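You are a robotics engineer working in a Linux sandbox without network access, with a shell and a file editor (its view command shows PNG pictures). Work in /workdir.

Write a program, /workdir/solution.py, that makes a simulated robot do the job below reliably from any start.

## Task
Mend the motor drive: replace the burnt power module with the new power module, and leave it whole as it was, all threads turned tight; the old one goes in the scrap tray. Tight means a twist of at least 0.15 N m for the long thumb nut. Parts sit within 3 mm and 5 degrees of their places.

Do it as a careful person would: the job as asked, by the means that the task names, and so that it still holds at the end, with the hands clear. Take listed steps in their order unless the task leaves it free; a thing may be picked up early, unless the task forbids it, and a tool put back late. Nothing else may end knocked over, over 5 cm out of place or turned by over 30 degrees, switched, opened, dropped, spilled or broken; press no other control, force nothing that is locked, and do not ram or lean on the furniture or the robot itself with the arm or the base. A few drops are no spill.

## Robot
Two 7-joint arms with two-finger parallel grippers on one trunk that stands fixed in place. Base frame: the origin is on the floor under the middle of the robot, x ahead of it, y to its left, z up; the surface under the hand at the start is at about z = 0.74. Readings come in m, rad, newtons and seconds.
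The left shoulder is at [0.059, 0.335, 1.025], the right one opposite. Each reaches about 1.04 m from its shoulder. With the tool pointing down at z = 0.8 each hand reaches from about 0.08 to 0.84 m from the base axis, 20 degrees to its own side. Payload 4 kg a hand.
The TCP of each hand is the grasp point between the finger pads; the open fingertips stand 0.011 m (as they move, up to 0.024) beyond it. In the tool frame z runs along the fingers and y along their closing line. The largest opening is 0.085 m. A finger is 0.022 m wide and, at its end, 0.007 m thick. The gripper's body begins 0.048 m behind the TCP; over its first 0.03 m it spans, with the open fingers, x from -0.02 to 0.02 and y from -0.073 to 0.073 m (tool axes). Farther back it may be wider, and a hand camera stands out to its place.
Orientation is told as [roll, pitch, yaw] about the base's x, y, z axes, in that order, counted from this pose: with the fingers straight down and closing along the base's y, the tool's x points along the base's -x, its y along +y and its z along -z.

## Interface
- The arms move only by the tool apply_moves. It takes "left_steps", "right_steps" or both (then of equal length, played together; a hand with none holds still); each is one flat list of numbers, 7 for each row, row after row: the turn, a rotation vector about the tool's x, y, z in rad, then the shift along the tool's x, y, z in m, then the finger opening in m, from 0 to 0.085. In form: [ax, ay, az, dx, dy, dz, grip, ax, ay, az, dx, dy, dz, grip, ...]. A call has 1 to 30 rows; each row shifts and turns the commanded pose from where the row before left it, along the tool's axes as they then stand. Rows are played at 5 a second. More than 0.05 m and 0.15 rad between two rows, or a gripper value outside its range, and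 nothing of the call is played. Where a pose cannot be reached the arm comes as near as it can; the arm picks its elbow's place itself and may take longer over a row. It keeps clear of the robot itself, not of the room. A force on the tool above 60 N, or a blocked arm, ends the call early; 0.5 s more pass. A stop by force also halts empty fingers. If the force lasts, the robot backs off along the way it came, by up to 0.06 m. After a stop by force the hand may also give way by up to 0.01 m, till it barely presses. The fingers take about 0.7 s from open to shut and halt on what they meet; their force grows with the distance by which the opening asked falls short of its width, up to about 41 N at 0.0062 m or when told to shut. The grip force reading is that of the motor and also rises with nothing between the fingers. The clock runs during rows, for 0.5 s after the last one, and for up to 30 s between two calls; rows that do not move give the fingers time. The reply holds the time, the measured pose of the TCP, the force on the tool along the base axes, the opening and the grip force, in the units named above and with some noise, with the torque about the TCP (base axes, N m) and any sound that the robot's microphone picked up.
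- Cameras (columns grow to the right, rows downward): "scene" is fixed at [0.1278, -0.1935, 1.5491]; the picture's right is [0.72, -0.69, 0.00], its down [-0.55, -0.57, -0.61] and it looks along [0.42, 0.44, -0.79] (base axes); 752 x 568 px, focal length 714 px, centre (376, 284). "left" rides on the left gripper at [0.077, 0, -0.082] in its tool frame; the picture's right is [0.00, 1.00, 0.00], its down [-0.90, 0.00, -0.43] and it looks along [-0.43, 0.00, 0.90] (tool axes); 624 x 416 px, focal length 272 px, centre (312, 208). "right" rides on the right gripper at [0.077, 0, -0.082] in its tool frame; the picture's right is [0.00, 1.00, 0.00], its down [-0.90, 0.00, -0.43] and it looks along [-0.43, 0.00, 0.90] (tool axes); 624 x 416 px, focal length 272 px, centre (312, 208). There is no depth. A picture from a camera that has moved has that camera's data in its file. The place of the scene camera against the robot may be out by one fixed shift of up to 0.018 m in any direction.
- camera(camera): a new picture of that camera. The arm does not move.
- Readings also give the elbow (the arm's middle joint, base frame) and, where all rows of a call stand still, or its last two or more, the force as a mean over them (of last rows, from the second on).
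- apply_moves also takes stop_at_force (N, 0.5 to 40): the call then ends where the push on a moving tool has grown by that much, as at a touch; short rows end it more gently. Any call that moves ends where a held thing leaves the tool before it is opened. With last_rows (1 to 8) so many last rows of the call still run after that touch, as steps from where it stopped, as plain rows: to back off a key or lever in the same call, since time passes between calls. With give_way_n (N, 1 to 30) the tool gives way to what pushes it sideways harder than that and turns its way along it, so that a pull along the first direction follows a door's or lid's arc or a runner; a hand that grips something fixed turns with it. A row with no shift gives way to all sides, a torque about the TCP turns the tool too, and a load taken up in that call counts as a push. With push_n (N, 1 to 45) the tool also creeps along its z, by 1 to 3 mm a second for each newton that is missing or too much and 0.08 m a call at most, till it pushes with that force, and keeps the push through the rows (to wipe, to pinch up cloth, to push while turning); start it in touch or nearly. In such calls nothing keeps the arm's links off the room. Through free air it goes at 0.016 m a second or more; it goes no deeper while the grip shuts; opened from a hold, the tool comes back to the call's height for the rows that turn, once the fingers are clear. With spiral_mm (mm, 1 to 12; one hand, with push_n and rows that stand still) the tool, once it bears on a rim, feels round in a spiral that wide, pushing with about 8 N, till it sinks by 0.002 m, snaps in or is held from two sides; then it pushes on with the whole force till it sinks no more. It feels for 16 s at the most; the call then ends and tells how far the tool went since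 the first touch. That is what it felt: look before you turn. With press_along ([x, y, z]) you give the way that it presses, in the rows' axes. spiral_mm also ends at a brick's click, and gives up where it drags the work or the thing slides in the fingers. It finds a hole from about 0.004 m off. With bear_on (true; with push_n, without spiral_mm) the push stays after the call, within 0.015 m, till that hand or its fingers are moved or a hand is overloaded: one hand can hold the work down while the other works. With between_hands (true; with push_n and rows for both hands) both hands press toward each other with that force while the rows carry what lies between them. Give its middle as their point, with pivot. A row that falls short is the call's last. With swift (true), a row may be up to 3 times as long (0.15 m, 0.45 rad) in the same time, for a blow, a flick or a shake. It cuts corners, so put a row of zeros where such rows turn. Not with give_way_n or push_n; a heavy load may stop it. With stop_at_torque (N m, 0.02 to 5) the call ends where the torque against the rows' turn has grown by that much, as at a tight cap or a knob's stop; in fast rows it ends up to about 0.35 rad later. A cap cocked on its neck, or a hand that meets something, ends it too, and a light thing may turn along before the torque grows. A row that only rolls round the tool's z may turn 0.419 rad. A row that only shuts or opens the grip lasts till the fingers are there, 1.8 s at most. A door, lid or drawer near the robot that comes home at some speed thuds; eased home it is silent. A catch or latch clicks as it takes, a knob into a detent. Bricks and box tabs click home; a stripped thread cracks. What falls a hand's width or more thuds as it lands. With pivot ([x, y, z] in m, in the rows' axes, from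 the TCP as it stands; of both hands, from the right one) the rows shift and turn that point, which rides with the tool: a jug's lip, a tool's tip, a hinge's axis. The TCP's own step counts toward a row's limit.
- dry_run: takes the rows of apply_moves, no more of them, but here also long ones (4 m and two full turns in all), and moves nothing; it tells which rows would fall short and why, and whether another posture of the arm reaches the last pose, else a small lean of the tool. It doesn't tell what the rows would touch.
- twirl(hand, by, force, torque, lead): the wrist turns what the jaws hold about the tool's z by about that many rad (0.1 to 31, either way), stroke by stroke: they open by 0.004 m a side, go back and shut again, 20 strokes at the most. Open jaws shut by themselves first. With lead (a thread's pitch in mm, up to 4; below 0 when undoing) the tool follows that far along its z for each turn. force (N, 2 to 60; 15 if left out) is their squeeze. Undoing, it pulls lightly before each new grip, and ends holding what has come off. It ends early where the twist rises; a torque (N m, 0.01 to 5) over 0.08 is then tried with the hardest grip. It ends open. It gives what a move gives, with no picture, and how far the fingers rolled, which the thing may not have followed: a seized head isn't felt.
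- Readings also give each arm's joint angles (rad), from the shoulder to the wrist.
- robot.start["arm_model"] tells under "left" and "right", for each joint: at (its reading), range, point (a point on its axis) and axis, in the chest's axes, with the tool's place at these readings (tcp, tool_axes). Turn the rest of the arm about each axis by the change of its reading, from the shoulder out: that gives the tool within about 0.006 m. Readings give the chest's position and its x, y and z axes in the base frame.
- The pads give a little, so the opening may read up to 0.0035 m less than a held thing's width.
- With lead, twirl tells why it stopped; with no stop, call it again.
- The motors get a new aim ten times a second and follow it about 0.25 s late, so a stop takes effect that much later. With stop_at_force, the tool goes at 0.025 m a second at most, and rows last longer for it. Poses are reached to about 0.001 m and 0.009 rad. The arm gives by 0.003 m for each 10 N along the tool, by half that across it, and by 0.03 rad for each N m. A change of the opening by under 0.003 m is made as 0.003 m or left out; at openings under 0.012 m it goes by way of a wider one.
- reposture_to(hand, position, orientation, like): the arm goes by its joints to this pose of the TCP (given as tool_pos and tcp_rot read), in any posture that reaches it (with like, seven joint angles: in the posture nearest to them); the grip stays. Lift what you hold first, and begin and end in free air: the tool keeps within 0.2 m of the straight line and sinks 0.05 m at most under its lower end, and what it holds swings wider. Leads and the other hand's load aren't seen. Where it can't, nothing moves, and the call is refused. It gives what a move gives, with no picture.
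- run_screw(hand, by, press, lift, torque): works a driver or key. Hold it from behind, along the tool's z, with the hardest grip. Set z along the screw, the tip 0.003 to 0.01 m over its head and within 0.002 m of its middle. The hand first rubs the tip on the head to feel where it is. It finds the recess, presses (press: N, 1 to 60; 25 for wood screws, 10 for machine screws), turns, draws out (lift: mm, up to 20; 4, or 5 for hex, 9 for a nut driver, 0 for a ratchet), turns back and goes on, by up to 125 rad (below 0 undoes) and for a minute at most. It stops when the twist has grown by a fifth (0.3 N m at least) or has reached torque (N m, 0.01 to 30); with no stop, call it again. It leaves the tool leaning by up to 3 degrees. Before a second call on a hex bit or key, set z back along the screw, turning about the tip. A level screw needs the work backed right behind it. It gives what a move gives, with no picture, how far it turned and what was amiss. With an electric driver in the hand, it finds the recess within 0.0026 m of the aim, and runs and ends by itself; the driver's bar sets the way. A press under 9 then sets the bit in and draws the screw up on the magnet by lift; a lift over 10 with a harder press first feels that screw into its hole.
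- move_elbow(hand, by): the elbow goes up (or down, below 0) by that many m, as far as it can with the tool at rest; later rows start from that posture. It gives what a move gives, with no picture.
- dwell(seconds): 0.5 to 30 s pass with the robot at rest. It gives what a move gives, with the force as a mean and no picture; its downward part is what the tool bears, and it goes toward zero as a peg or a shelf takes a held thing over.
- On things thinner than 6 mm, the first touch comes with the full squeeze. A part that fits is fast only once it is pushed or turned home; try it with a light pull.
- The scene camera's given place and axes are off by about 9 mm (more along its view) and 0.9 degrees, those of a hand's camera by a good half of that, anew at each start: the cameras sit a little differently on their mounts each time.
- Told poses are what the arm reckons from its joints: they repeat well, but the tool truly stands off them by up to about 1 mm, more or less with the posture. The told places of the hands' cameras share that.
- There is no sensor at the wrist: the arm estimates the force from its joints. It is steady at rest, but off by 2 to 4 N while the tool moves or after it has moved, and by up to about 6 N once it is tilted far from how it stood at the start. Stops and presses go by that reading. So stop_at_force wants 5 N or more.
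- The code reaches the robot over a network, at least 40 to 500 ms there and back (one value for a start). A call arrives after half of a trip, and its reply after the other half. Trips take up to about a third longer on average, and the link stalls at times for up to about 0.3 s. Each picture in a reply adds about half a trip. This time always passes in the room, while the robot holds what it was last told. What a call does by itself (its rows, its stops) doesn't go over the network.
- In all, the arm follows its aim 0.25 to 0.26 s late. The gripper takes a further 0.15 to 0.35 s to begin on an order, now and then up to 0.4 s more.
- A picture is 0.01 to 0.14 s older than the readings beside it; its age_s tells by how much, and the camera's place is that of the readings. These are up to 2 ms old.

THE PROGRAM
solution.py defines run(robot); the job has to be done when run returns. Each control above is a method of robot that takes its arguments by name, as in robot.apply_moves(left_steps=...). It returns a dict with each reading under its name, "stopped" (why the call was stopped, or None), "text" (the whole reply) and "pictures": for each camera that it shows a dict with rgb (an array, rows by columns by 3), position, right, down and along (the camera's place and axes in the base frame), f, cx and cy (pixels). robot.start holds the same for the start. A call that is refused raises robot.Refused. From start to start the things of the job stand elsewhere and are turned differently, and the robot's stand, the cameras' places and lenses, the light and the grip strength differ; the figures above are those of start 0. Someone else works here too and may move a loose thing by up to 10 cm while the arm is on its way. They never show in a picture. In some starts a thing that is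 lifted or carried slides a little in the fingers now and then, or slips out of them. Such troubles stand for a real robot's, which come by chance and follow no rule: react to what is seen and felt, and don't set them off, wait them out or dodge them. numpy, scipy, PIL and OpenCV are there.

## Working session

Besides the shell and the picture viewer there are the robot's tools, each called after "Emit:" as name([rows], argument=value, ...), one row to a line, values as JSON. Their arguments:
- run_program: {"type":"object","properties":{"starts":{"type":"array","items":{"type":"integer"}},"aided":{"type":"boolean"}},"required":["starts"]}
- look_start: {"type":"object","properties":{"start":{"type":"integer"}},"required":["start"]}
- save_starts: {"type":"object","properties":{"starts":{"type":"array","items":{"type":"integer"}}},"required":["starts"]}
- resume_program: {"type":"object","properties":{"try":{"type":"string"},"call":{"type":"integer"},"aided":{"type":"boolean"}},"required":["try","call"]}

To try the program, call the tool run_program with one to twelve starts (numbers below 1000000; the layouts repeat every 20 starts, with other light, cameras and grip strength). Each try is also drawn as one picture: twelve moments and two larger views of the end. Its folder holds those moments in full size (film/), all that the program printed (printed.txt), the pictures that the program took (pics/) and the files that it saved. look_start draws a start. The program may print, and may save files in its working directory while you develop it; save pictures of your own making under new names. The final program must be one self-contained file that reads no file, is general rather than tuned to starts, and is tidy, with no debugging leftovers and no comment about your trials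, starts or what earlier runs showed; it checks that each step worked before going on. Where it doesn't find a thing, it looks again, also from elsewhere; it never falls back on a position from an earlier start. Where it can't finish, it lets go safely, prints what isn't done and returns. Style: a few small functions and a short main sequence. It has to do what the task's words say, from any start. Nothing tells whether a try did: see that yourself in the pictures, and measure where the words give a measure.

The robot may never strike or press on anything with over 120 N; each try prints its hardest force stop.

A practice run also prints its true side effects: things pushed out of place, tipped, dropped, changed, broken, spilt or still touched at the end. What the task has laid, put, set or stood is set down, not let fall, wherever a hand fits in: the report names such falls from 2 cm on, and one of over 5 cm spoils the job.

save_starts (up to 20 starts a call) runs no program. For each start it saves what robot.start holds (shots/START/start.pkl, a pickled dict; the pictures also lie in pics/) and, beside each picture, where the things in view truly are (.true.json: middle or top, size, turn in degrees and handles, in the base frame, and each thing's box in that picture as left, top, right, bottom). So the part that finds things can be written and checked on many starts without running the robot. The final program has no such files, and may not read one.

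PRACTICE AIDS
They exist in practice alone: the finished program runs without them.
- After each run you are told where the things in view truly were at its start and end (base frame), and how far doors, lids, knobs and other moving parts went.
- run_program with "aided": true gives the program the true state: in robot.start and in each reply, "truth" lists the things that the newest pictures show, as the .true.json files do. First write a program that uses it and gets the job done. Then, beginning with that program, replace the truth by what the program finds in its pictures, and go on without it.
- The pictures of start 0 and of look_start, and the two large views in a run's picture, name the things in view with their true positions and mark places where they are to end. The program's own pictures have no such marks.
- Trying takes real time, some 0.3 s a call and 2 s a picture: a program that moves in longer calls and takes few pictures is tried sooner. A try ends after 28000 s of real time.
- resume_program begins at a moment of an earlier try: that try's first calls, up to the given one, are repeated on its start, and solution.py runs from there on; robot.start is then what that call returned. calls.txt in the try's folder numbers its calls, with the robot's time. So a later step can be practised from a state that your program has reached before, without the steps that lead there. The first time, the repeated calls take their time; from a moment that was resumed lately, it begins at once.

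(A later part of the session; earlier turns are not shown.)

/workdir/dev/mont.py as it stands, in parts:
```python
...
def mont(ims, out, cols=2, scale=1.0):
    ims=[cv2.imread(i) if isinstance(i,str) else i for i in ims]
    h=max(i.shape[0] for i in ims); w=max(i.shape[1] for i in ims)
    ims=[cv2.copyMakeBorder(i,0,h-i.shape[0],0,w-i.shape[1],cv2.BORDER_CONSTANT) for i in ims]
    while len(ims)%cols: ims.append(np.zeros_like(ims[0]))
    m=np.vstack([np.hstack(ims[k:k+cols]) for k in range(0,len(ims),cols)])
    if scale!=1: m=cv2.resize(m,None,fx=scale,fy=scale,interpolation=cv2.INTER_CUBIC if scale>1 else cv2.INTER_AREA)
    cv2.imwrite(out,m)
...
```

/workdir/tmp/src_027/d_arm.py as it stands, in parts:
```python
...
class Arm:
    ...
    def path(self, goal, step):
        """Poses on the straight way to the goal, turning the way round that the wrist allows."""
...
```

Emit:
run_program(starts=[160,161,162,163,164,165,166,167,168,169,170,171], aided=false)

```text
start 160: the program ran to its end; ended at 1372 s after 451 calls; force stops 0; side effects: none; picture: runs/028_start160/film.png
truly, at the start (base frame, m): motor drive base middle [0.484, 0.062, 0.764], turned -72.0 degrees; new power module middle [0.51, -0.106, 0.749], turned -88.0 degrees; module cooler middle [0.484, 0.062, 0.788], turned -72.0 degrees; long thumb nut middle [0.47, 0.104, 0.796], turned -72.0 degrees; long thumb nut middle [0.497, 0.02, 0.796], turned -72.0 degrees; burnt power module middle [0.484, 0.062, 0.764], turned -72.0 degrees; scrap top [0.484, 0.276, 0.744], turned -66.0 degrees; scrap tray middle [0.484, 0.276, 0.754], turned -66.0 degrees; yellow patch plug middle [0.623, -0.288, 0.746], turned -90.0 degrees; yellow patch lead middle [0.513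, -0.312, 0.743]; yellow patch plug middle [0.623, -0.336, 0.746], turned -90.0 degrees; radio module middle [0.58, 0.475, 0.749], turned -90.0 degrees; clip-in fan middle [0.65, 0.465, 0.749], turned -90.0 degrees; red patch plug middle [0.623, -0.392, 0.746], turned -90.0 degrees; red patch lead middle [0.514, -0.416, 0.743]; four-pole plug middle [0.575, 0.535, 0.751], turned -90.0 degrees
truly, at the end (base frame, m): motor drive base middle [0.483, 0.062, 0.764], turned -71.0 degrees; new power module middle [0.483, 0.063, 0.764], turned -71.0 degrees; module cooler middle [0.483, 0.062, 0.787], turned -72.0 degrees; long thumb nut middle [0.469, 0.104, 0.796], turned 7.0 degrees; long thumb nut middle [0.497, 0.021, 0.796], turned 132.0 degrees; burnt power module middle [0.483, 0.275, 0.753], turned 25.0 degrees; scrap top [0.484, 0.276, 0.744], turned -66.0 degrees; red patch lead middle [0.514, -0.416, 0.743]; radio module middle [0.58, 0.475, 0.749], turned -90.0 degrees; four-pole plug middle [0.575, 0.535, 0.751], turned -90.0 degrees; yellow patch lead middle [0.513, -0.312, 0.743]; red patch plug middle [0.623, -0.44, 0.746], turned -90.0 degrees; scrap tray middle [0.484, 0.276, 0.754], turned -66.0 degrees; red patch plug middle [0.623, -0.392, 0.746], turned -90.0 degrees; three-pole plug middle [0.64, 0.535, 0.751], turned -90.0 degrees; clip-in fan middle [0.65, 0.465, 0.749], turned -90.0 degrees
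Trying again: the thumb nut slipped out of the fingers.

start 161: the program ran to its end; ended at 1521 s after 548 calls; force stops 0; side effects: none; picture: runs/028_start161/film.png
truly, at the start (base frame, m): motor drive base middle [0.643, -0.082, 0.764], turned -142.0 degrees; new power module middle [0.498, -0.184, 0.749], turned -85.0 degrees; module cooler middle [0.643, -0.082, 0.788], turned -142.0 degrees; long thumb nut middle [0.677, -0.054, 0.796], turned -142.0 degrees; long thumb nut middle [0.608, -0.109, 0.796], turned -142.0 degrees; burnt power module middle [0.643, -0.082, 0.764], turned -142.0 degrees; scrap top [0.383, 0.061, 0.744], turned 166.0 degrees; yellow patch plug middle [0.572, -0.388, 0.746], turned -90.0 degrees; yellow patch lead middle [0.463, -0.412, 0.743]; yellow patch plug middle [0.572, -0.436, 0.746], turned -90.0 degrees; red patch plug middle [0.572, -0.492, 0.746], turned -90.0 degrees; scrap tray middle [0.383, 0.061, 0.754], turned 166.0 degrees; red patch lead middle [0.463, -0.516, 0.743]; red patch plug middle [0.572, -0.54, 0.746], turned -90.0 degrees; green patch plug middle [0.573, -0.594, 0.746], turned -90.0 degrees; radio module middle [0.531, 0.375, 0.749], turned -90.0 degrees
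truly, at the end (base frame, m): motor drive base middle [0.642, -0.08, 0.764], turned -142.0 degrees; new power module middle [0.642, -0.081, 0.764], turned -143.0 degrees; module cooler middle [0.643, -0.08, 0.787], turned -142.0 degrees; long thumb nut middle [0.677, -0.054, 0.796], turned -149.0 degrees; long thumb nut middle [0.607, -0.107, 0.796], turned -109.0 degrees; burnt power module middle [0.382, 0.061, 0.753], turned -104.0 degrees; scrap top [0.383, 0.061, 0.744], turned 166.0 degrees; red patch lead middle [0.463, -0.516, 0.743]; yellow patch lead middle [0.463, -0.412, 0.743]; four-pole plug middle [0.526, 0.435, 0.751], turned -90.0 degrees; red patch plug middle [0.572, -0.492, 0.746], turned -90.0 degrees; yellow patch plug middle [0.572, -0.436, 0.746], turned -90.0 degrees; node chassis middle [0.55, 0.56, 0.761], turned -90.0 degrees; red patch plug middle [0.572, -0.54, 0.746], turned -90.0 degrees; three-pole plug middle [0.591, 0.435, 0.751], turned -90.0 degrees; yellow patch plug middle [0.572, -0.388, 0.746], turned -90.0 degrees
Trying again: the burnt power module slipped out of the fingers.

start 162: the program ran to its end; ended at 1458 s after 481 calls; force stops 0; side effects: none; picture: runs/028_start162/film.png
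truly, at the start (base frame, m): motor drive base middle [0.492, 0.054, 0.764], turned -99.0 degrees; new power module middle [0.477, -0.08, 0.749], turned -78.0 degrees; module cooler middle [0.492, 0.054, 0.788], turned -99.0 degrees; long thumb nut middle [0.499, 0.097, 0.796], turned -99.0 degrees; long thumb nut middle [0.485, 0.011, 0.796], turned -99.0 degrees; scrap top [0.465, 0.264, 0.744], turned -102.0 degrees; scrap tray middle [0.465, 0.264, 0.754], turned -102.0 degrees; yellow patch plug middle [0.523, -0.288, 0.746], turned -90.0 degrees; yellow patch plug middle [0.523, -0.336, 0.746], turned -90.0 degrees; radio module middle [0.48, 0.475, 0.749], turned -90.0 degrees; yellow patch lead middle [0.413, -0.312, 0.743]; clip-in fan middle [0.55, 0.465, 0.749], turned -90.0 degrees; motor drive leaflet middle [0.795, 0.045, 0.873], turned -86.0 degrees; red patch plug middle [0.523, -0.392, 0.746], turned -90.0 degrees; four-pole plug middle [0.475, 0.535, 0.751], turned -90.0 degrees; three-pole plug middle [0.54, 0.535, 0.751], turned -90.0 degrees
truly, at the end (base frame, m): motor drive base middle [0.49, 0.054, 0.764], turned -100.0 degrees; module cooler middle [0.49, 0.054, 0.787], turned -99.0 degrees; long thumb nut middle [0.497, 0.098, 0.796], turned 8.0 degrees; long thumb nut middle [0.482, 0.011, 0.796], turned -68.0 degrees; burnt power module middle [0.463, 0.263, 0.753], turned 169.0 degrees; scrap top [0.465, 0.264, 0.744], turned -102.0 degrees; radio module middle [0.48, 0.475, 0.749], turned -90.0 degrees; four-pole plug middle [0.475, 0.535, 0.751], turned -90.0 degrees; red patch lead middle [0.414, -0.416, 0.743]; green patch plug middle [0.523, -0.494, 0.746], turned -90.0 degrees; red patch plug middle [0.523, -0.44, 0.746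], turned -90.0 degrees; three-pole plug middle [0.54, 0.535, 0.751], turned -90.0 degrees; clip-in fan middle [0.55, 0.465, 0.749], turned -90.0 degrees; red patch plug middle [0.523, -0.392, 0.746], turned -90.0 degrees; yellow patch plug middle [0.523, -0.336, 0.746], turned -90.0 degrees; yellow patch lead middle [0.413, -0.312, 0.743]
Trying again: the burnt power module slipped out of the fingers.
Trying again: the burnt power module slipped out of the fingers.
Trying again: the burnt power module slipped out of the fingers.

start 163: the program ran to its end; ended at 1443 s after 558 calls; force stops 0; side effects: none; picture: runs/028_start163/film.png
truly, at the start (base frame, m): motor drive base middle [0.478, 0.075, 0.764], turned -62.0 degrees; new power module middle [0.449, -0.055, 0.749], turned -78.0 degrees; module cooler middle [0.478, 0.075, 0.788], turned -62.0 degrees; long thumb nut middle [0.457, 0.113, 0.796], turned -62.0 degrees; long thumb nut middle [0.499, 0.036, 0.796], turned -62.0 degrees; burnt power module middle [0.478, 0.075, 0.764], turned -62.0 degrees; scrap top [0.602, 0.302, 0.744], turned -112.0 degrees; yellow patch lead middle [0.513, -0.262, 0.743]; yellow patch plug middle [0.622, -0.238, 0.746], turned -90.0 degrees; yellow patch plug middle [0.622, -0.286, 0.746], turned -90.0 degrees; scrap tray middle [0.602, 0.302, 0.754], turned -112.0 degrees; red patch plug middle [0.622, -0.342, 0.746], turned -90.0 degrees; red patch lead middle [0.513, -0.366, 0.743]; red patch plug middle [0.622, -0.39, 0.746], turned -90.0 degrees; radio module middle [0.581, 0.525, 0.749], turned -90.0 degrees; green patch plug middle [0.623, -0.444, 0.746], turned -90.0 degrees
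truly, at the end (base frame, m): motor drive base middle [0.479, 0.075, 0.764], turned -62.0 degrees; new power module middle [0.479, 0.075, 0.764], turned -62.0 degrees; module cooler middle [0.48, 0.075, 0.787], turned -62.0 degrees; long thumb nut middle [0.459, 0.114, 0.796], turned -52.0 degrees; long thumb nut middle [0.499, 0.036, 0.796], turned 22.0 degrees; burnt power module middle [0.602, 0.302, 0.753], turned -22.0 degrees; scrap top [0.602, 0.302, 0.744], turned -112.0 degrees; red patch lead middle [0.513, -0.366, 0.743]; radio module middle [0.581, 0.525, 0.749], turned -90.0 degrees; four-pole plug middle [0.576, 0.585, 0.751], turned -90.0 degrees; red patch plug middle [0.622, -0.39, 0.746], turned -90.0 degrees; clip-in fan middle [0.651, 0.515, 0.749], turned -90.0 degrees; three-pole plug middle [0.641, 0.585, 0.751], turned -90.0 degrees; red patch plug middle [0.622, -0.342, 0.746], turned -90.0 degrees; yellow patch lead middle [0.513, -0.262, 0.743]; scrap tray middle [0.602, 0.302, 0.754], turned -112.0 degrees
Trying again: the new power module does not sit in its place.

start 164: the program ran to its end; ended at 1530 s after 628 calls; force stops 0; side effects: none; picture: runs/028_start164/film.png
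truly, at the start (base frame, m): motor drive base middle [0.444, -0.043, 0.764], turned -132.0 degrees; new power module middle [0.438, -0.188, 0.749], turned -99.0 degrees; module cooler middle [0.444, -0.043, 0.788], turned -132.0 degrees; long thumb nut middle [0.473, -0.01, 0.796], turned -132.0 degrees; long thumb nut middle [0.414, -0.075, 0.796], turned -132.0 degrees; burnt power module middle [0.444, -0.043, 0.764], turned -132.0 degrees; scrap top [0.442, 0.196, 0.744], turned -82.0 degrees; yellow patch plug middle [0.573, -0.338, 0.746], turned -90.0 degrees; yellow patch lead middle [0.464, -0.362, 0.743]; yellow patch plug middle [0.573, -0.386, 0.746], turned -90.0 degrees; scrap tray middle [0.442, 0.196, 0.754], turned -82.0 degrees; red patch plug middle [0.573, -0.442, 0.746], turned -90.0 degrees; red patch lead middle [0.464, -0.466, 0.743]; red patch plug middle [0.573, -0.49, 0.746], turned -90.0 degrees; green patch plug middle [0.573, -0.544, 0.746], turned -90.0 degrees; motor drive leaflet middle [0.797, 0.053, 0.873], turned -85.0 degrees
truly, at the end (base frame, m): motor drive base middle [0.441, -0.041, 0.764], turned -133.0 degrees; new power module middle [0.441, -0.041, 0.764], turned -133.0 degrees; module cooler middle [0.441, -0.04, 0.787], turned -133.0 degrees; long thumb nut middle [0.411, -0.073, 0.796], turned 35.0 degrees; long thumb nut middle [0.471, -0.008, 0.796], turned -5.0 degrees; burnt power module middle [0.443, 0.195, 0.753], turned 8.0 degrees; scrap top [0.442, 0.196, 0.744], turned -82.0 degrees; red patch lead middle [0.464, -0.466, 0.743]; four-pole plug middle [0.525, 0.485, 0.751], turned -90.0 degrees; radio module middle [0.53, 0.425, 0.749], turned -90.0 degrees; yellow patch lead middle [0.464, -0.362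, 0.743]; red patch plug middle [0.573, -0.49, 0.746], turned -90.0 degrees; red patch plug middle [0.573, -0.442, 0.746], turned -90.0 degrees; three-pole plug middle [0.59, 0.485, 0.751], turned -90.0 degrees; green patch plug middle [0.573, -0.544, 0.746], turned -90.0 degrees; yellow patch plug middle [0.573, -0.386, 0.746], turned -90.0 degrees
Trying again: the new power module does not go into its place.
Trying again: the new power module lies the other way round.
Trying again: the new power module does not go into its place.
Trying again: the new power module lies the other way round.
Trying again: the thumb nut does not go into its place.

start 165: the program ran to its end; ended at 1556 s after 578 calls; force stops 0; side effects: none; picture: runs/028_start165/film.png
truly, at the start (base frame, m): motor drive base middle [0.61, -0.017, 0.764], turned -113.0 degrees; new power module middle [0.481, -0.153, 0.749], turned -103.0 degrees; module cooler middle [0.61, -0.017, 0.788], turned -113.0 degrees; long thumb nut middle [0.627, 0.023, 0.796], turned -113.0 degrees; long thumb nut middle [0.593, -0.058, 0.796], turned -113.0 degrees; burnt power module middle [0.61, -0.017, 0.764], turned -113.0 degrees; scrap top [0.557, 0.231, 0.744], turned -88.0 degrees; yellow patch lead middle [0.464, -0.362, 0.743]; yellow patch plug middle [0.573, -0.338, 0.746], turned -90.0 degrees; yellow patch plug middle [0.573, -0.386, 0.746], turned -90.0 degrees; red patch plug middle [0.573, -0.442, 0.746], turned -90.0 degrees; red patch lead middle [0.464, -0.466, 0.743]; scrap tray middle [0.557, 0.231, 0.754], turned -88.0 degrees; red patch plug middle [0.573, -0.49, 0.746], turned -90.0 degrees; green patch plug middle [0.573, -0.544, 0.746], turned -90.0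 degrees; radio module middle [0.53, 0.425, 0.749], turned -90.0 degrees
truly, at the end (base frame, m): motor drive base middle [0.61, -0.016, 0.764], turned -113.0 degrees; new power module middle [0.61, -0.016, 0.764], turned -113.0 degrees; module cooler middle [0.61, -0.016, 0.787], turned -113.0 degrees; long thumb nut middle [0.627, 0.024, 0.796], turned -65.0 degrees; long thumb nut middle [0.593, -0.057, 0.796], turned -90.0 degrees; burnt power module middle [0.557, 0.23, 0.753], turned 2.0 degrees; scrap top [0.557, 0.231, 0.744], turned -88.0 degrees; red patch lead middle [0.464, -0.466, 0.743]; four-pole plug middle [0.525, 0.485, 0.751], turned -90.0 degrees; radio module middle [0.53, 0.425, 0.749], turned -90.0 degrees; yellow patch lead middle [0.464, -0.362, 0.743]; red patch plug middle [0.573, -0.49, 0.746], turned -90.0 degrees; red patch plug middle [0.573, -0.442, 0.746], turned -90.0 degrees; green patch plug middle [0.573, -0.544, 0.746], turned -90.0 degrees; three-pole plug middle [0.59, 0.485, 0.751], turned -90.0 degrees; yellow patch plug middle [0.573, -0.386, 0.746], turned -90.0 degrees

start 166: the program ran to its end; ended at 1302 s after 403 calls; force stops 0; side effects: none; picture: runs/028_start166/film.png
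truly, at the start (base frame, m): motor drive base middle [0.414, -0.033, 0.764], turned -42.0 degrees; new power module middle [0.454, -0.172, 0.749], turned -65.0 degrees; module cooler middle [0.414, -0.033, 0.788], turned -42.0 degrees; long thumb nut middle [0.381, -0.003, 0.796], turned -42.0 degrees; long thumb nut middle [0.447, -0.062, 0.796], turned -42.0 degrees; burnt power module middle [0.414, -0.033, 0.764], turned -42.0 degrees; scrap top [0.503, 0.17, 0.744], turned -79.0 degrees; scrap tray middle [0.503, 0.17, 0.754], turned -79.0 degrees; radio module middle [0.53, 0.425, 0.749], turned -90.0 degrees; clip-in fan middle [0.6, 0.415, 0.749], turned -90.0 degrees; four-pole plug middle [0.525, 0.485, 0.751], turned -90.0 degrees; three-pole plug middle [0.59, 0.485, 0.751], turned -90.0 degrees; yellow patch lead middle [0.464, -0.362, 0.743]; stub antenna middle [0.645, 0.507, 0.772], turned 90.0 degrees; yellow patch plug middle [0.573, -0.338, 0.746], turned -90.0 degrees; yellow patch plug middle [0.573, -0.386, 0.746], turned -90.0 degrees
truly, at the end (base frame, m): motor drive base middle [0.414, -0.033, 0.764], turned -41.0 degrees; new power module middle [0.414, -0.032, 0.764], turned -41.0 degrees; module cooler middle [0.414, -0.032, 0.787], turned -42.0 degrees; long thumb nut middle [0.381, -0.004, 0.796], turned -15.0 degrees; long thumb nut middle [0.447, -0.062, 0.796], turned 10.0 degrees; burnt power module middle [0.503, 0.17, 0.753], turned 10.0 degrees; scrap top [0.503, 0.17, 0.744], turned -79.0 degrees; red patch lead middle [0.464, -0.466, 0.743]; yellow patch lead middle [0.464, -0.362, 0.743]; red patch plug middle [0.573, -0.49, 0.746], turned -90.0 degrees; red patch plug middle [0.573, -0.442, 0.746], turned -90.0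 degrees; green patch plug middle [0.573, -0.544, 0.746], turned -90.0 degrees; yellow patch plug middle [0.573, -0.386, 0.746], turned -90.0 degrees; yellow patch plug middle [0.573, -0.338, 0.746], turned -90.0 degrees; scrap tray middle [0.503, 0.17, 0.754], turned -79.0 degrees

start 167: the program ran to its end; ended at 1399 s after 446 calls; force stops 0; side effects: none; picture: runs/028_start167/film.png
truly, at the start (base frame, m): motor drive base middle [0.516, 0.028, 0.764], turned -41.0 degrees; new power module middle [0.631, -0.123, 0.749], turned -66.0 degrees; module cooler middle [0.516, 0.028, 0.788], turned -41.0 degrees; long thumb nut middle [0.483, 0.058, 0.796], turned -41.0 degrees; long thumb nut middle [0.549, -0.001, 0.796], turned -41.0 degrees; burnt power module middle [0.516, 0.028, 0.764], turned -41.0 degrees; scrap top [0.536, 0.252, 0.744], turned -86.0 degrees; yellow patch plug middle [0.573, -0.288, 0.746], turned -90.0 degrees; yellow patch lead middle [0.463, -0.312, 0.743]; yellow patch plug middle [0.573, -0.336, 0.746], turned -90.0 degrees; scrap tray middle [0.536, 0.252, 0.754], turned -86.0 degrees; red patch plug middle [0.573, -0.392, 0.746], turned -90.0 degrees; red patch lead middle [0.464, -0.416, 0.743]; radio module middle [0.53, 0.475, 0.749], turned -90.0 degrees; red patch plug middle [0.573, -0.44, 0.746], turned -90.0 degrees; clip-in fan middle [0.6, 0.465, 0.749], turned -90.0 degrees
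truly, at the end (base frame, m): motor drive base middle [0.515, 0.028, 0.764], turned -42.0 degrees; module cooler middle [0.515, 0.028, 0.787], turned -42.0 degrees; burnt power module middle [0.536, 0.252, 0.753], turned 4.0 degrees; scrap top [0.536, 0.252, 0.744], turned -86.0 degrees; red patch lead middle [0.464, -0.416, 0.743]; green patch plug middle [0.573, -0.494, 0.746], turned -90.0 degrees; red patch plug middle [0.573, -0.44, 0.746], turned -90.0 degrees; red patch plug middle [0.573, -0.392, 0.746], turned -90.0 degrees; yellow patch lead middle [0.463, -0.312, 0.743]; yellow patch plug middle [0.573, -0.336, 0.746], turned -90.0 degrees; yellow patch plug middle [0.573, -0.288, 0.746], turned -90.0 degrees; scrap tray middle [0.536, 0.252, 0.754], turned -86.0 degrees

start 168: the program ran to its end; ended at 1267 s after 400 calls; force stops 0; side effects: none; picture: runs/028_start168/film.png
truly, at the start (base frame, m): motor drive base middle [0.6, -0.106, 0.764], turned -141.0 degrees; new power module middle [0.487, -0.253, 0.749], turned -100.0 degrees; module cooler middle [0.6, -0.106, 0.788], turned -141.0 degrees; long thumb nut middle [0.634, -0.079, 0.796], turned -141.0 degrees; long thumb nut middle [0.566, -0.134, 0.796], turned -141.0 degrees; burnt power module middle [0.6, -0.106, 0.764], turned -141.0 degrees; scrap top [0.454, 0.112, 0.744], turned -57.0 degrees; yellow patch plug middle [0.573, -0.438, 0.746], turned -90.0 degrees; yellow patch plug middle [0.573, -0.486, 0.746], turned -90.0 degrees; scrap tray middle [0.454, 0.112, 0.754], turned -57.0 degrees; yellow patch lead middle [0.464, -0.462, 0.743]; red patch plug middle [0.573, -0.542, 0.746], turned -90.0 degrees; red patch lead middle [0.464,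 -0.566, 0.743]; red patch plug middle [0.573, -0.59, 0.746], turned -90.0 degrees; radio module middle [0.53, 0.325, 0.749], turned -90.0 degrees; clip-in fan middle [0.6, 0.315, 0.749], turned -90.0 degrees
truly, at the end (base frame, m): motor drive base middle [0.6, -0.106, 0.764], turned -143.0 degrees; new power module middle [0.6, -0.106, 0.764], turned -143.0 degrees; module cooler middle [0.6, -0.106, 0.787], turned -142.0 degrees; long thumb nut middle [0.635, -0.079, 0.796], turned 147.0 degrees; long thumb nut middle [0.565, -0.133, 0.796], turned -109.0 degrees; burnt power module middle [0.454, 0.111, 0.753], turned -147.0 degrees; scrap top [0.454, 0.112, 0.744], turned -57.0 degrees; yellow patch lead middle [0.464, -0.462, 0.743]; red patch lead middle [0.464, -0.566, 0.743]; yellow patch plug middle [0.573, -0.486, 0.746], turned -90.0 degrees; yellow patch plug middle [0.573, -0.438, 0.746], turned -90.0 degrees; red patch plug middle [0.573, -0.542, 0.746], turned -90.0 degrees; red patch plug middle [0.573, -0.59, 0.746], turned -90.0 degrees; green patch plug middle [0.573, -0.644, 0.746], turned -90.0 degrees; scrap tray middle [0.454, 0.112, 0.754], turned -57.0 degrees

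start 169: the program ran to its end; ended at 1367 s after 417 calls; force stops 0; side effects: none; picture: runs/028_start169/film.png
truly, at the start (base frame, m): motor drive base middle [0.612, 0.071, 0.764], turned -122.0 degrees; new power module middle [0.486, -0.085, 0.749], turned -84.0 degrees; module cooler middle [0.612, 0.071, 0.788], turned -122.0 degrees; long thumb nut middle [0.635, 0.108, 0.796], turned -122.0 degrees; long thumb nut middle [0.588, 0.034, 0.796], turned -122.0 degrees; burnt power module middle [0.612, 0.071, 0.764], turned -122.0 degrees; scrap top [0.424, 0.088, 0.744], turned -101.0 degrees; yellow patch plug middle [0.573, -0.238, 0.746], turned -90.0 degrees; yellow patch lead middle [0.463, -0.262, 0.743]; yellow patch plug middle [0.573, -0.286, 0.746], turned -90.0 degrees; red patch plug middle [0.573, -0.342, 0.746], turned -90.0 degrees; red patch lead middle [0.464, -0.366, 0.743]; red patch plug middle [0.573, -0.39, 0.746], turned -90.0 degrees; scrap tray middle [0.424, 0.088, 0.754], turned -101.0 degrees; green patch plug middle [0.573, -0.444, 0.746], turned -90.0 degrees; radio module middle [0.53, 0.525, 0.749], turned -90.0 degrees
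truly, at the end (base frame, m): motor drive base middle [0.61, 0.071, 0.764], turned -123.0 degrees; new power module middle [0.611, 0.071, 0.764], turned -123.0 degrees; module cooler middle [0.61, 0.071, 0.787], turned -123.0 degrees; long thumb nut middle [0.634, 0.108, 0.796], turned -30.0 degrees; long thumb nut middle [0.586, 0.034, 0.796], turned 91.0 degrees; burnt power module middle [0.422, 0.088, 0.753], turned 169.0 degrees; scrap top [0.424, 0.088, 0.744], turned -101.0 degrees; radio module middle [0.53, 0.525, 0.749], turned -90.0 degrees; red patch lead middle [0.464, -0.366, 0.743]; four-pole plug middle [0.525, 0.585, 0.751], turned -90.0 degrees; green patch plug middle [0.573, -0.444, 0.746], turned -90.0 degrees; red patch plug middle [0.573, -0.39, 0.746], turned -90.0 degrees; clip-in fan middle [0.6, 0.515, 0.749], turned -90.0 degrees; three-pole plug middle [0.59, 0.585, 0.751], turned -90.0 degrees; red patch plug middle [0.573, -0.342, 0.746], turned -90.0 degrees; yellow patch lead middle [0.463, -0.262, 0.743]

start 170: the program ran to its end; ended at 1381 s after 516 calls; force stops 0; side effects: none; picture: runs/028_start170/film.png
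truly, at the start (base frame, m): motor drive base middle [0.478, 0.161, 0.764], turned -96.0 degrees; new power module middle [0.522, -0.096, 0.749], turned -86.0 degrees; module cooler middle [0.478, 0.161, 0.788], turned -96.0 degrees; long thumb nut middle [0.483, 0.205, 0.796], turned -96.0 degrees; long thumb nut middle [0.474, 0.117, 0.796], turned -96.0 degrees; scrap top [0.632, 0.168, 0.744], turned -97.0 degrees; four-pole plug middle [0.575, 0.485, 0.751], turned -90.0 degrees; radio module middle [0.58, 0.425, 0.749], turned -90.0 degrees; three-pole plug middle [0.64, 0.485, 0.751], turned -90.0 degrees; clip-in fan middle [0.65, 0.415, 0.749], turned -90.0 degrees; stub antenna middle [0.695, 0.507, 0.772], turned 90.0 degrees; node chassis middle [0.6, 0.61, 0.761], turned -90.0 degrees; brass thumb nut middle [0.695, 0.545, 0.755], turned 90.0 degrees; brass thumb nut middle [0.695, 0.585, 0.755], turned 90.0 degrees; peg block middle [0.695, 0.585, 0.748], turned -90.0 degrees; scrap tray middle [0.632, 0.168, 0.754], turned -97.0 degrees
truly, at the end (base frame, m): motor drive base middle [0.479, 0.161, 0.764], turned -97.0 degrees; module cooler middle [0.479, 0.16, 0.787], turned -97.0 degrees; long thumb nut middle [0.473, 0.117, 0.796], turned -21.0 degrees; long thumb nut middle [0.484, 0.204, 0.796], turned -84.0 degrees; burnt power module middle [0.63, 0.168, 0.753], turned -7.0 degrees; scrap top [0.632, 0.168, 0.744], turned -97.0 degrees; red patch lead middle [0.514, -0.466, 0.743]; four-pole plug middle [0.575, 0.485, 0.751], turned -90.0 degrees; yellow patch lead middle [0.514, -0.362, 0.743]; radio module middle [0.58, 0.425, 0.749], turned -90.0 degrees; red patch plug middle [0.623, -0.49, 0.746], turned -90.0 degrees; red patch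 plug middle [0.623, -0.442, 0.746], turned -90.0 degrees; three-pole plug middle [0.64, 0.485, 0.751], turned -90.0 degrees; yellow patch plug middle [0.623, -0.386, 0.746], turned -90.0 degrees; clip-in fan middle [0.65, 0.415, 0.749], turned -90.0 degrees; yellow patch plug middle [0.623, -0.338, 0.746], turned -90.0 degrees

start 171: the program ran to its end; ended at 1416 s after 511 calls; force stops 0; side effects: none; picture: runs/028_start171/film.png
truly, at the start (base frame, m): motor drive base middle [0.399, 0.015, 0.764], turned -95.0 degrees; new power module middle [0.503, -0.195, 0.749], turned -80.0 degrees; module cooler middle [0.399, 0.015, 0.788], turned -95.0 degrees; long thumb nut middle [0.403, 0.059, 0.796], turned -95.0 degrees; long thumb nut middle [0.396, -0.029, 0.796], turned -95.0 degrees; scrap top [0.438, 0.229, 0.744], turned -119.0 degrees; scrap tray middle [0.438, 0.229, 0.754], turned -119.0 degrees; motor drive leaflet middle [0.781, 0.137, 0.873], turned -98.0 degrees; yellow patch plug middle [0.523, -0.338, 0.746], turned -90.0 degrees; clip-in fan middle [0.55, 0.415, 0.749], turned -90.0 degrees; radio module middle [0.48, 0.425, 0.749], turned -90.0 degrees; yellow patch plug middle [0.523, -0.386, 0.746], turned -90.0 degrees; yellow patch lead middle [0.414, -0.362, 0.743]; three-pole plug middle [0.54, 0.485, 0.751], turned -90.0 degrees; four-pole plug middle [0.475, 0.485, 0.751], turned -90.0 degrees; red patch plug middle [0.523, -0.442, 0.746], turned -90.0 degrees
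truly, at the end (base frame, m): motor drive base middle [0.401, 0.016, 0.764], turned -96.0 degrees; module cooler middle [0.401, 0.015, 0.787], turned -96.0 degrees; long thumb nut middle [0.405, 0.059, 0.796], turned -91.0 degrees; long thumb nut middle [0.396, -0.028, 0.796], turned -102.0 degrees; burnt power module middle [0.438, 0.229, 0.753], turned -29.0 degrees; scrap top [0.438, 0.229, 0.744], turned -119.0 degrees; red patch lead middle [0.414, -0.466, 0.743]; radio module middle [0.48, 0.425, 0.749], turned -90.0 degrees; red patch plug middle [0.523, -0.49, 0.746], turned -90.0 degrees; red patch plug middle [0.523, -0.442, 0.746], turned -90.0 degrees; green patch plug middle [0.523, -0.544, 0.746], turned -90.0 degrees; yellow patch lead middle [0.414, -0.362, 0.743]; yellow patch plug middle [0.523, -0.386, 0.746], turned -90.0 degrees; yellow patch plug middle [0.523, -0.338, 0.746], turned -90.0 degrees; scrap tray middle [0.438, 0.229, 0.754], turned -119.0 degrees
```

View /workdir/runs/028_start167/film.png

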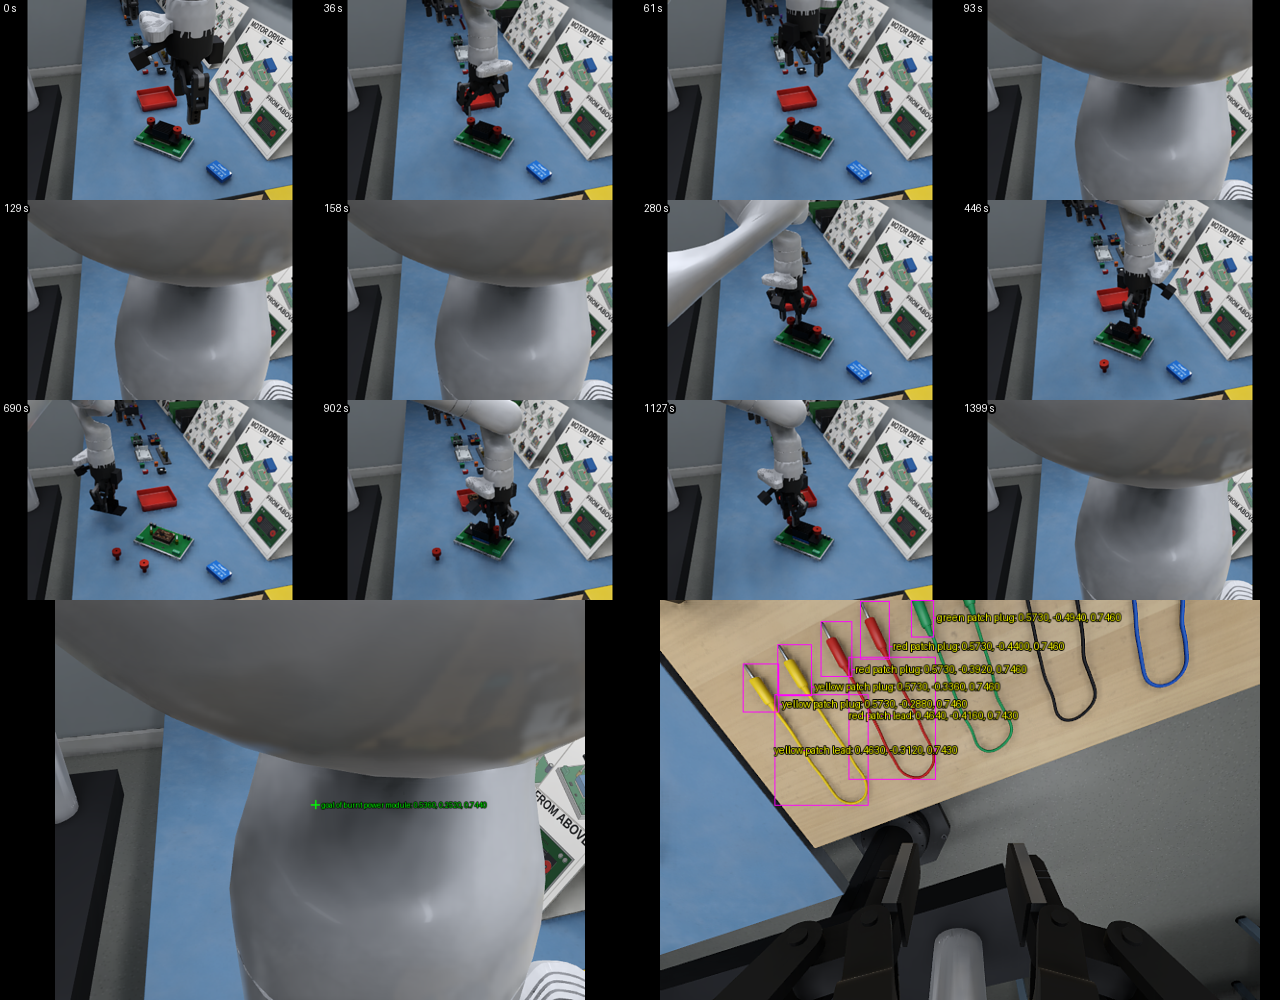

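```bash
cd /workdir && ls runs/028_start164 runs/028_start164/film && ls runs/028_start164/pics | wc -l && cat runs/028_start164/printed.txt && head -30 runs/028_start164/calls.txt | cut -c1-200; cat dev/show.sh; sed -n 1,60p dev/mont.py
```

```text
runs/028_start164:
calls.txt
film
film.png
pics
printed.txt
solution.py

runs/028_start164/film:
00_0s.png
01_36s.png
02_59s.png
03_91s.png
04_128s.png
05_200s.png
06_423s.png
07_655s.png
08_809s.png
09_1003s.png
10_1202s.png
11_1530s.png
434
Trying again: the new power module does not go into its place.
Trying again: the new power module lies the other way round.
Trying again: the new power module does not go into its place.
Trying again: the new power module lies the other way round.
Trying again: the thumb nut does not go into its place.
1 8.1 s reposture_to
2 16.2 s reposture_to
3 19.2 s apply_moves
4 19.4 s camera
5 22.9 s apply_moves
6 23.1 s camera
7 26.7 s apply_moves
8 26.8 s camera
9 35.7 s apply_moves
10 35.8 s camera
11 39.8 s apply_moves
12 41.2 s apply_moves
13 41.3 s camera
14 43.0 s apply_moves
15 44.0 s apply_moves
16 44.1 s camera
17 48.1 s apply_moves
18 48.3 s camera
19 58.8 s apply_moves
20 58.9 s camera
21 61.7 s reposture_to
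22 67.1 s apply_moves
23 67.2 s camera
24 71.2 s apply_moves
25 72.7 s apply_moves
26 72.8 s camera
27 74.5 s apply_moves
28 75.5 s apply_moves
29 75.7 s camera
30 79.8 s apply_moves
#!/bin/bash
# show.sh run from to : compact log
awk -v a=${2:-0} -v b=${3:-9999} '{n=$0; sub(/^\[ */,"",n); n=n+0; if(n>=a&&n<=b) print}' /workdir/runs/$1/dev.txt | grep -v "\] done" | sed -e 's/FAILED \([0-9.]*\) .*/FAILED \1/' -e 's/\(search .* False [0-9.]* [0-9.]*s\) .*/\1/' -e 's/  */ /g' -e 's/power module/pm/' -e 's/apply_moves/am/' -e 's/motor drive/drv/' -e 's/follow/f/' -e "s/{'by': //" -e "s/'force': //" -e "s/'torque': //" | cut -c1-${4:-190}
import sys, numpy as np, cv2
def mont(ims, out, cols=2, scale=1.0):
    ims=[cv2.imread(i) if isinstance(i,str) else i for i in ims]
    h=max(i.shape[0] for i in ims); w=max(i.shape[1] for i in ims)
    ims=[cv2.copyMakeBorder(i,0,h-i.shape[0],0,w-i.shape[1],cv2.BORDER_CONSTANT) for i in ims]
    while len(ims)%cols: ims.append(np.zeros_like(ims[0]))
    m=np.vstack([np.hstack(ims[k:k+cols]) for k in range(0,len(ims),cols)])
    if scale!=1: m=cv2.resize(m,None,fx=scale,fy=scale,interpolation=cv2.INTER_CUBIC if scale>1 else cv2.INTER_AREA)
    cv2.imwrite(out,m)
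if __name__=='__main__':
    mont(sys.argv[4:], sys.argv[1], int(sys.argv[2]), float(sys.argv[3]))
```

```bash
cd /workdir && export OMP_NUM_THREADS=1 && python - <<'E'
import glob, cv2, sys, numpy as np
sys.path.insert(0,'dev')
from mont import mont
ims=[]
for s in range(160,172):
    p=sorted(glob.glob(f'runs/028_start{s}/pics/*.png'))
    im=cv2.imread(p[-3])
    im=im[20:330,110:520].copy()
    cv2.putText(im,f'{s} {p[-3].split("/")[-1]}',(5,20),0,0.6,(0,255,255),2)
    ims.append(im)
mont(ims,'tmp/ends028.png',4,1.0)
E
grep -n -v -E "apply_moves|camera" runs/028_start164/calls.txt | cut -c1-100 | head -60
```

```text
1:1 8.1 s reposture_to
2:2 16.2 s reposture_to
21:21 61.7 s reposture_to
72:72 282.1 s twirl
75:75 353.9 s twirl
78:78 423.4 s twirl
100:100 514.0 s twirl
103:103 585.2 s twirl
106:106 655.1 s twirl
163:163 729.1 s reposture_to
436:436 1067.3 s twirl
439:439 1140.9 s twirl
442:442 1174.5 s twirl
480:480 1280.3 s twirl
483:483 1342.1 s twirl
486:486 1389.5 s twirl
628:628 1530.0 s reposture_to
```

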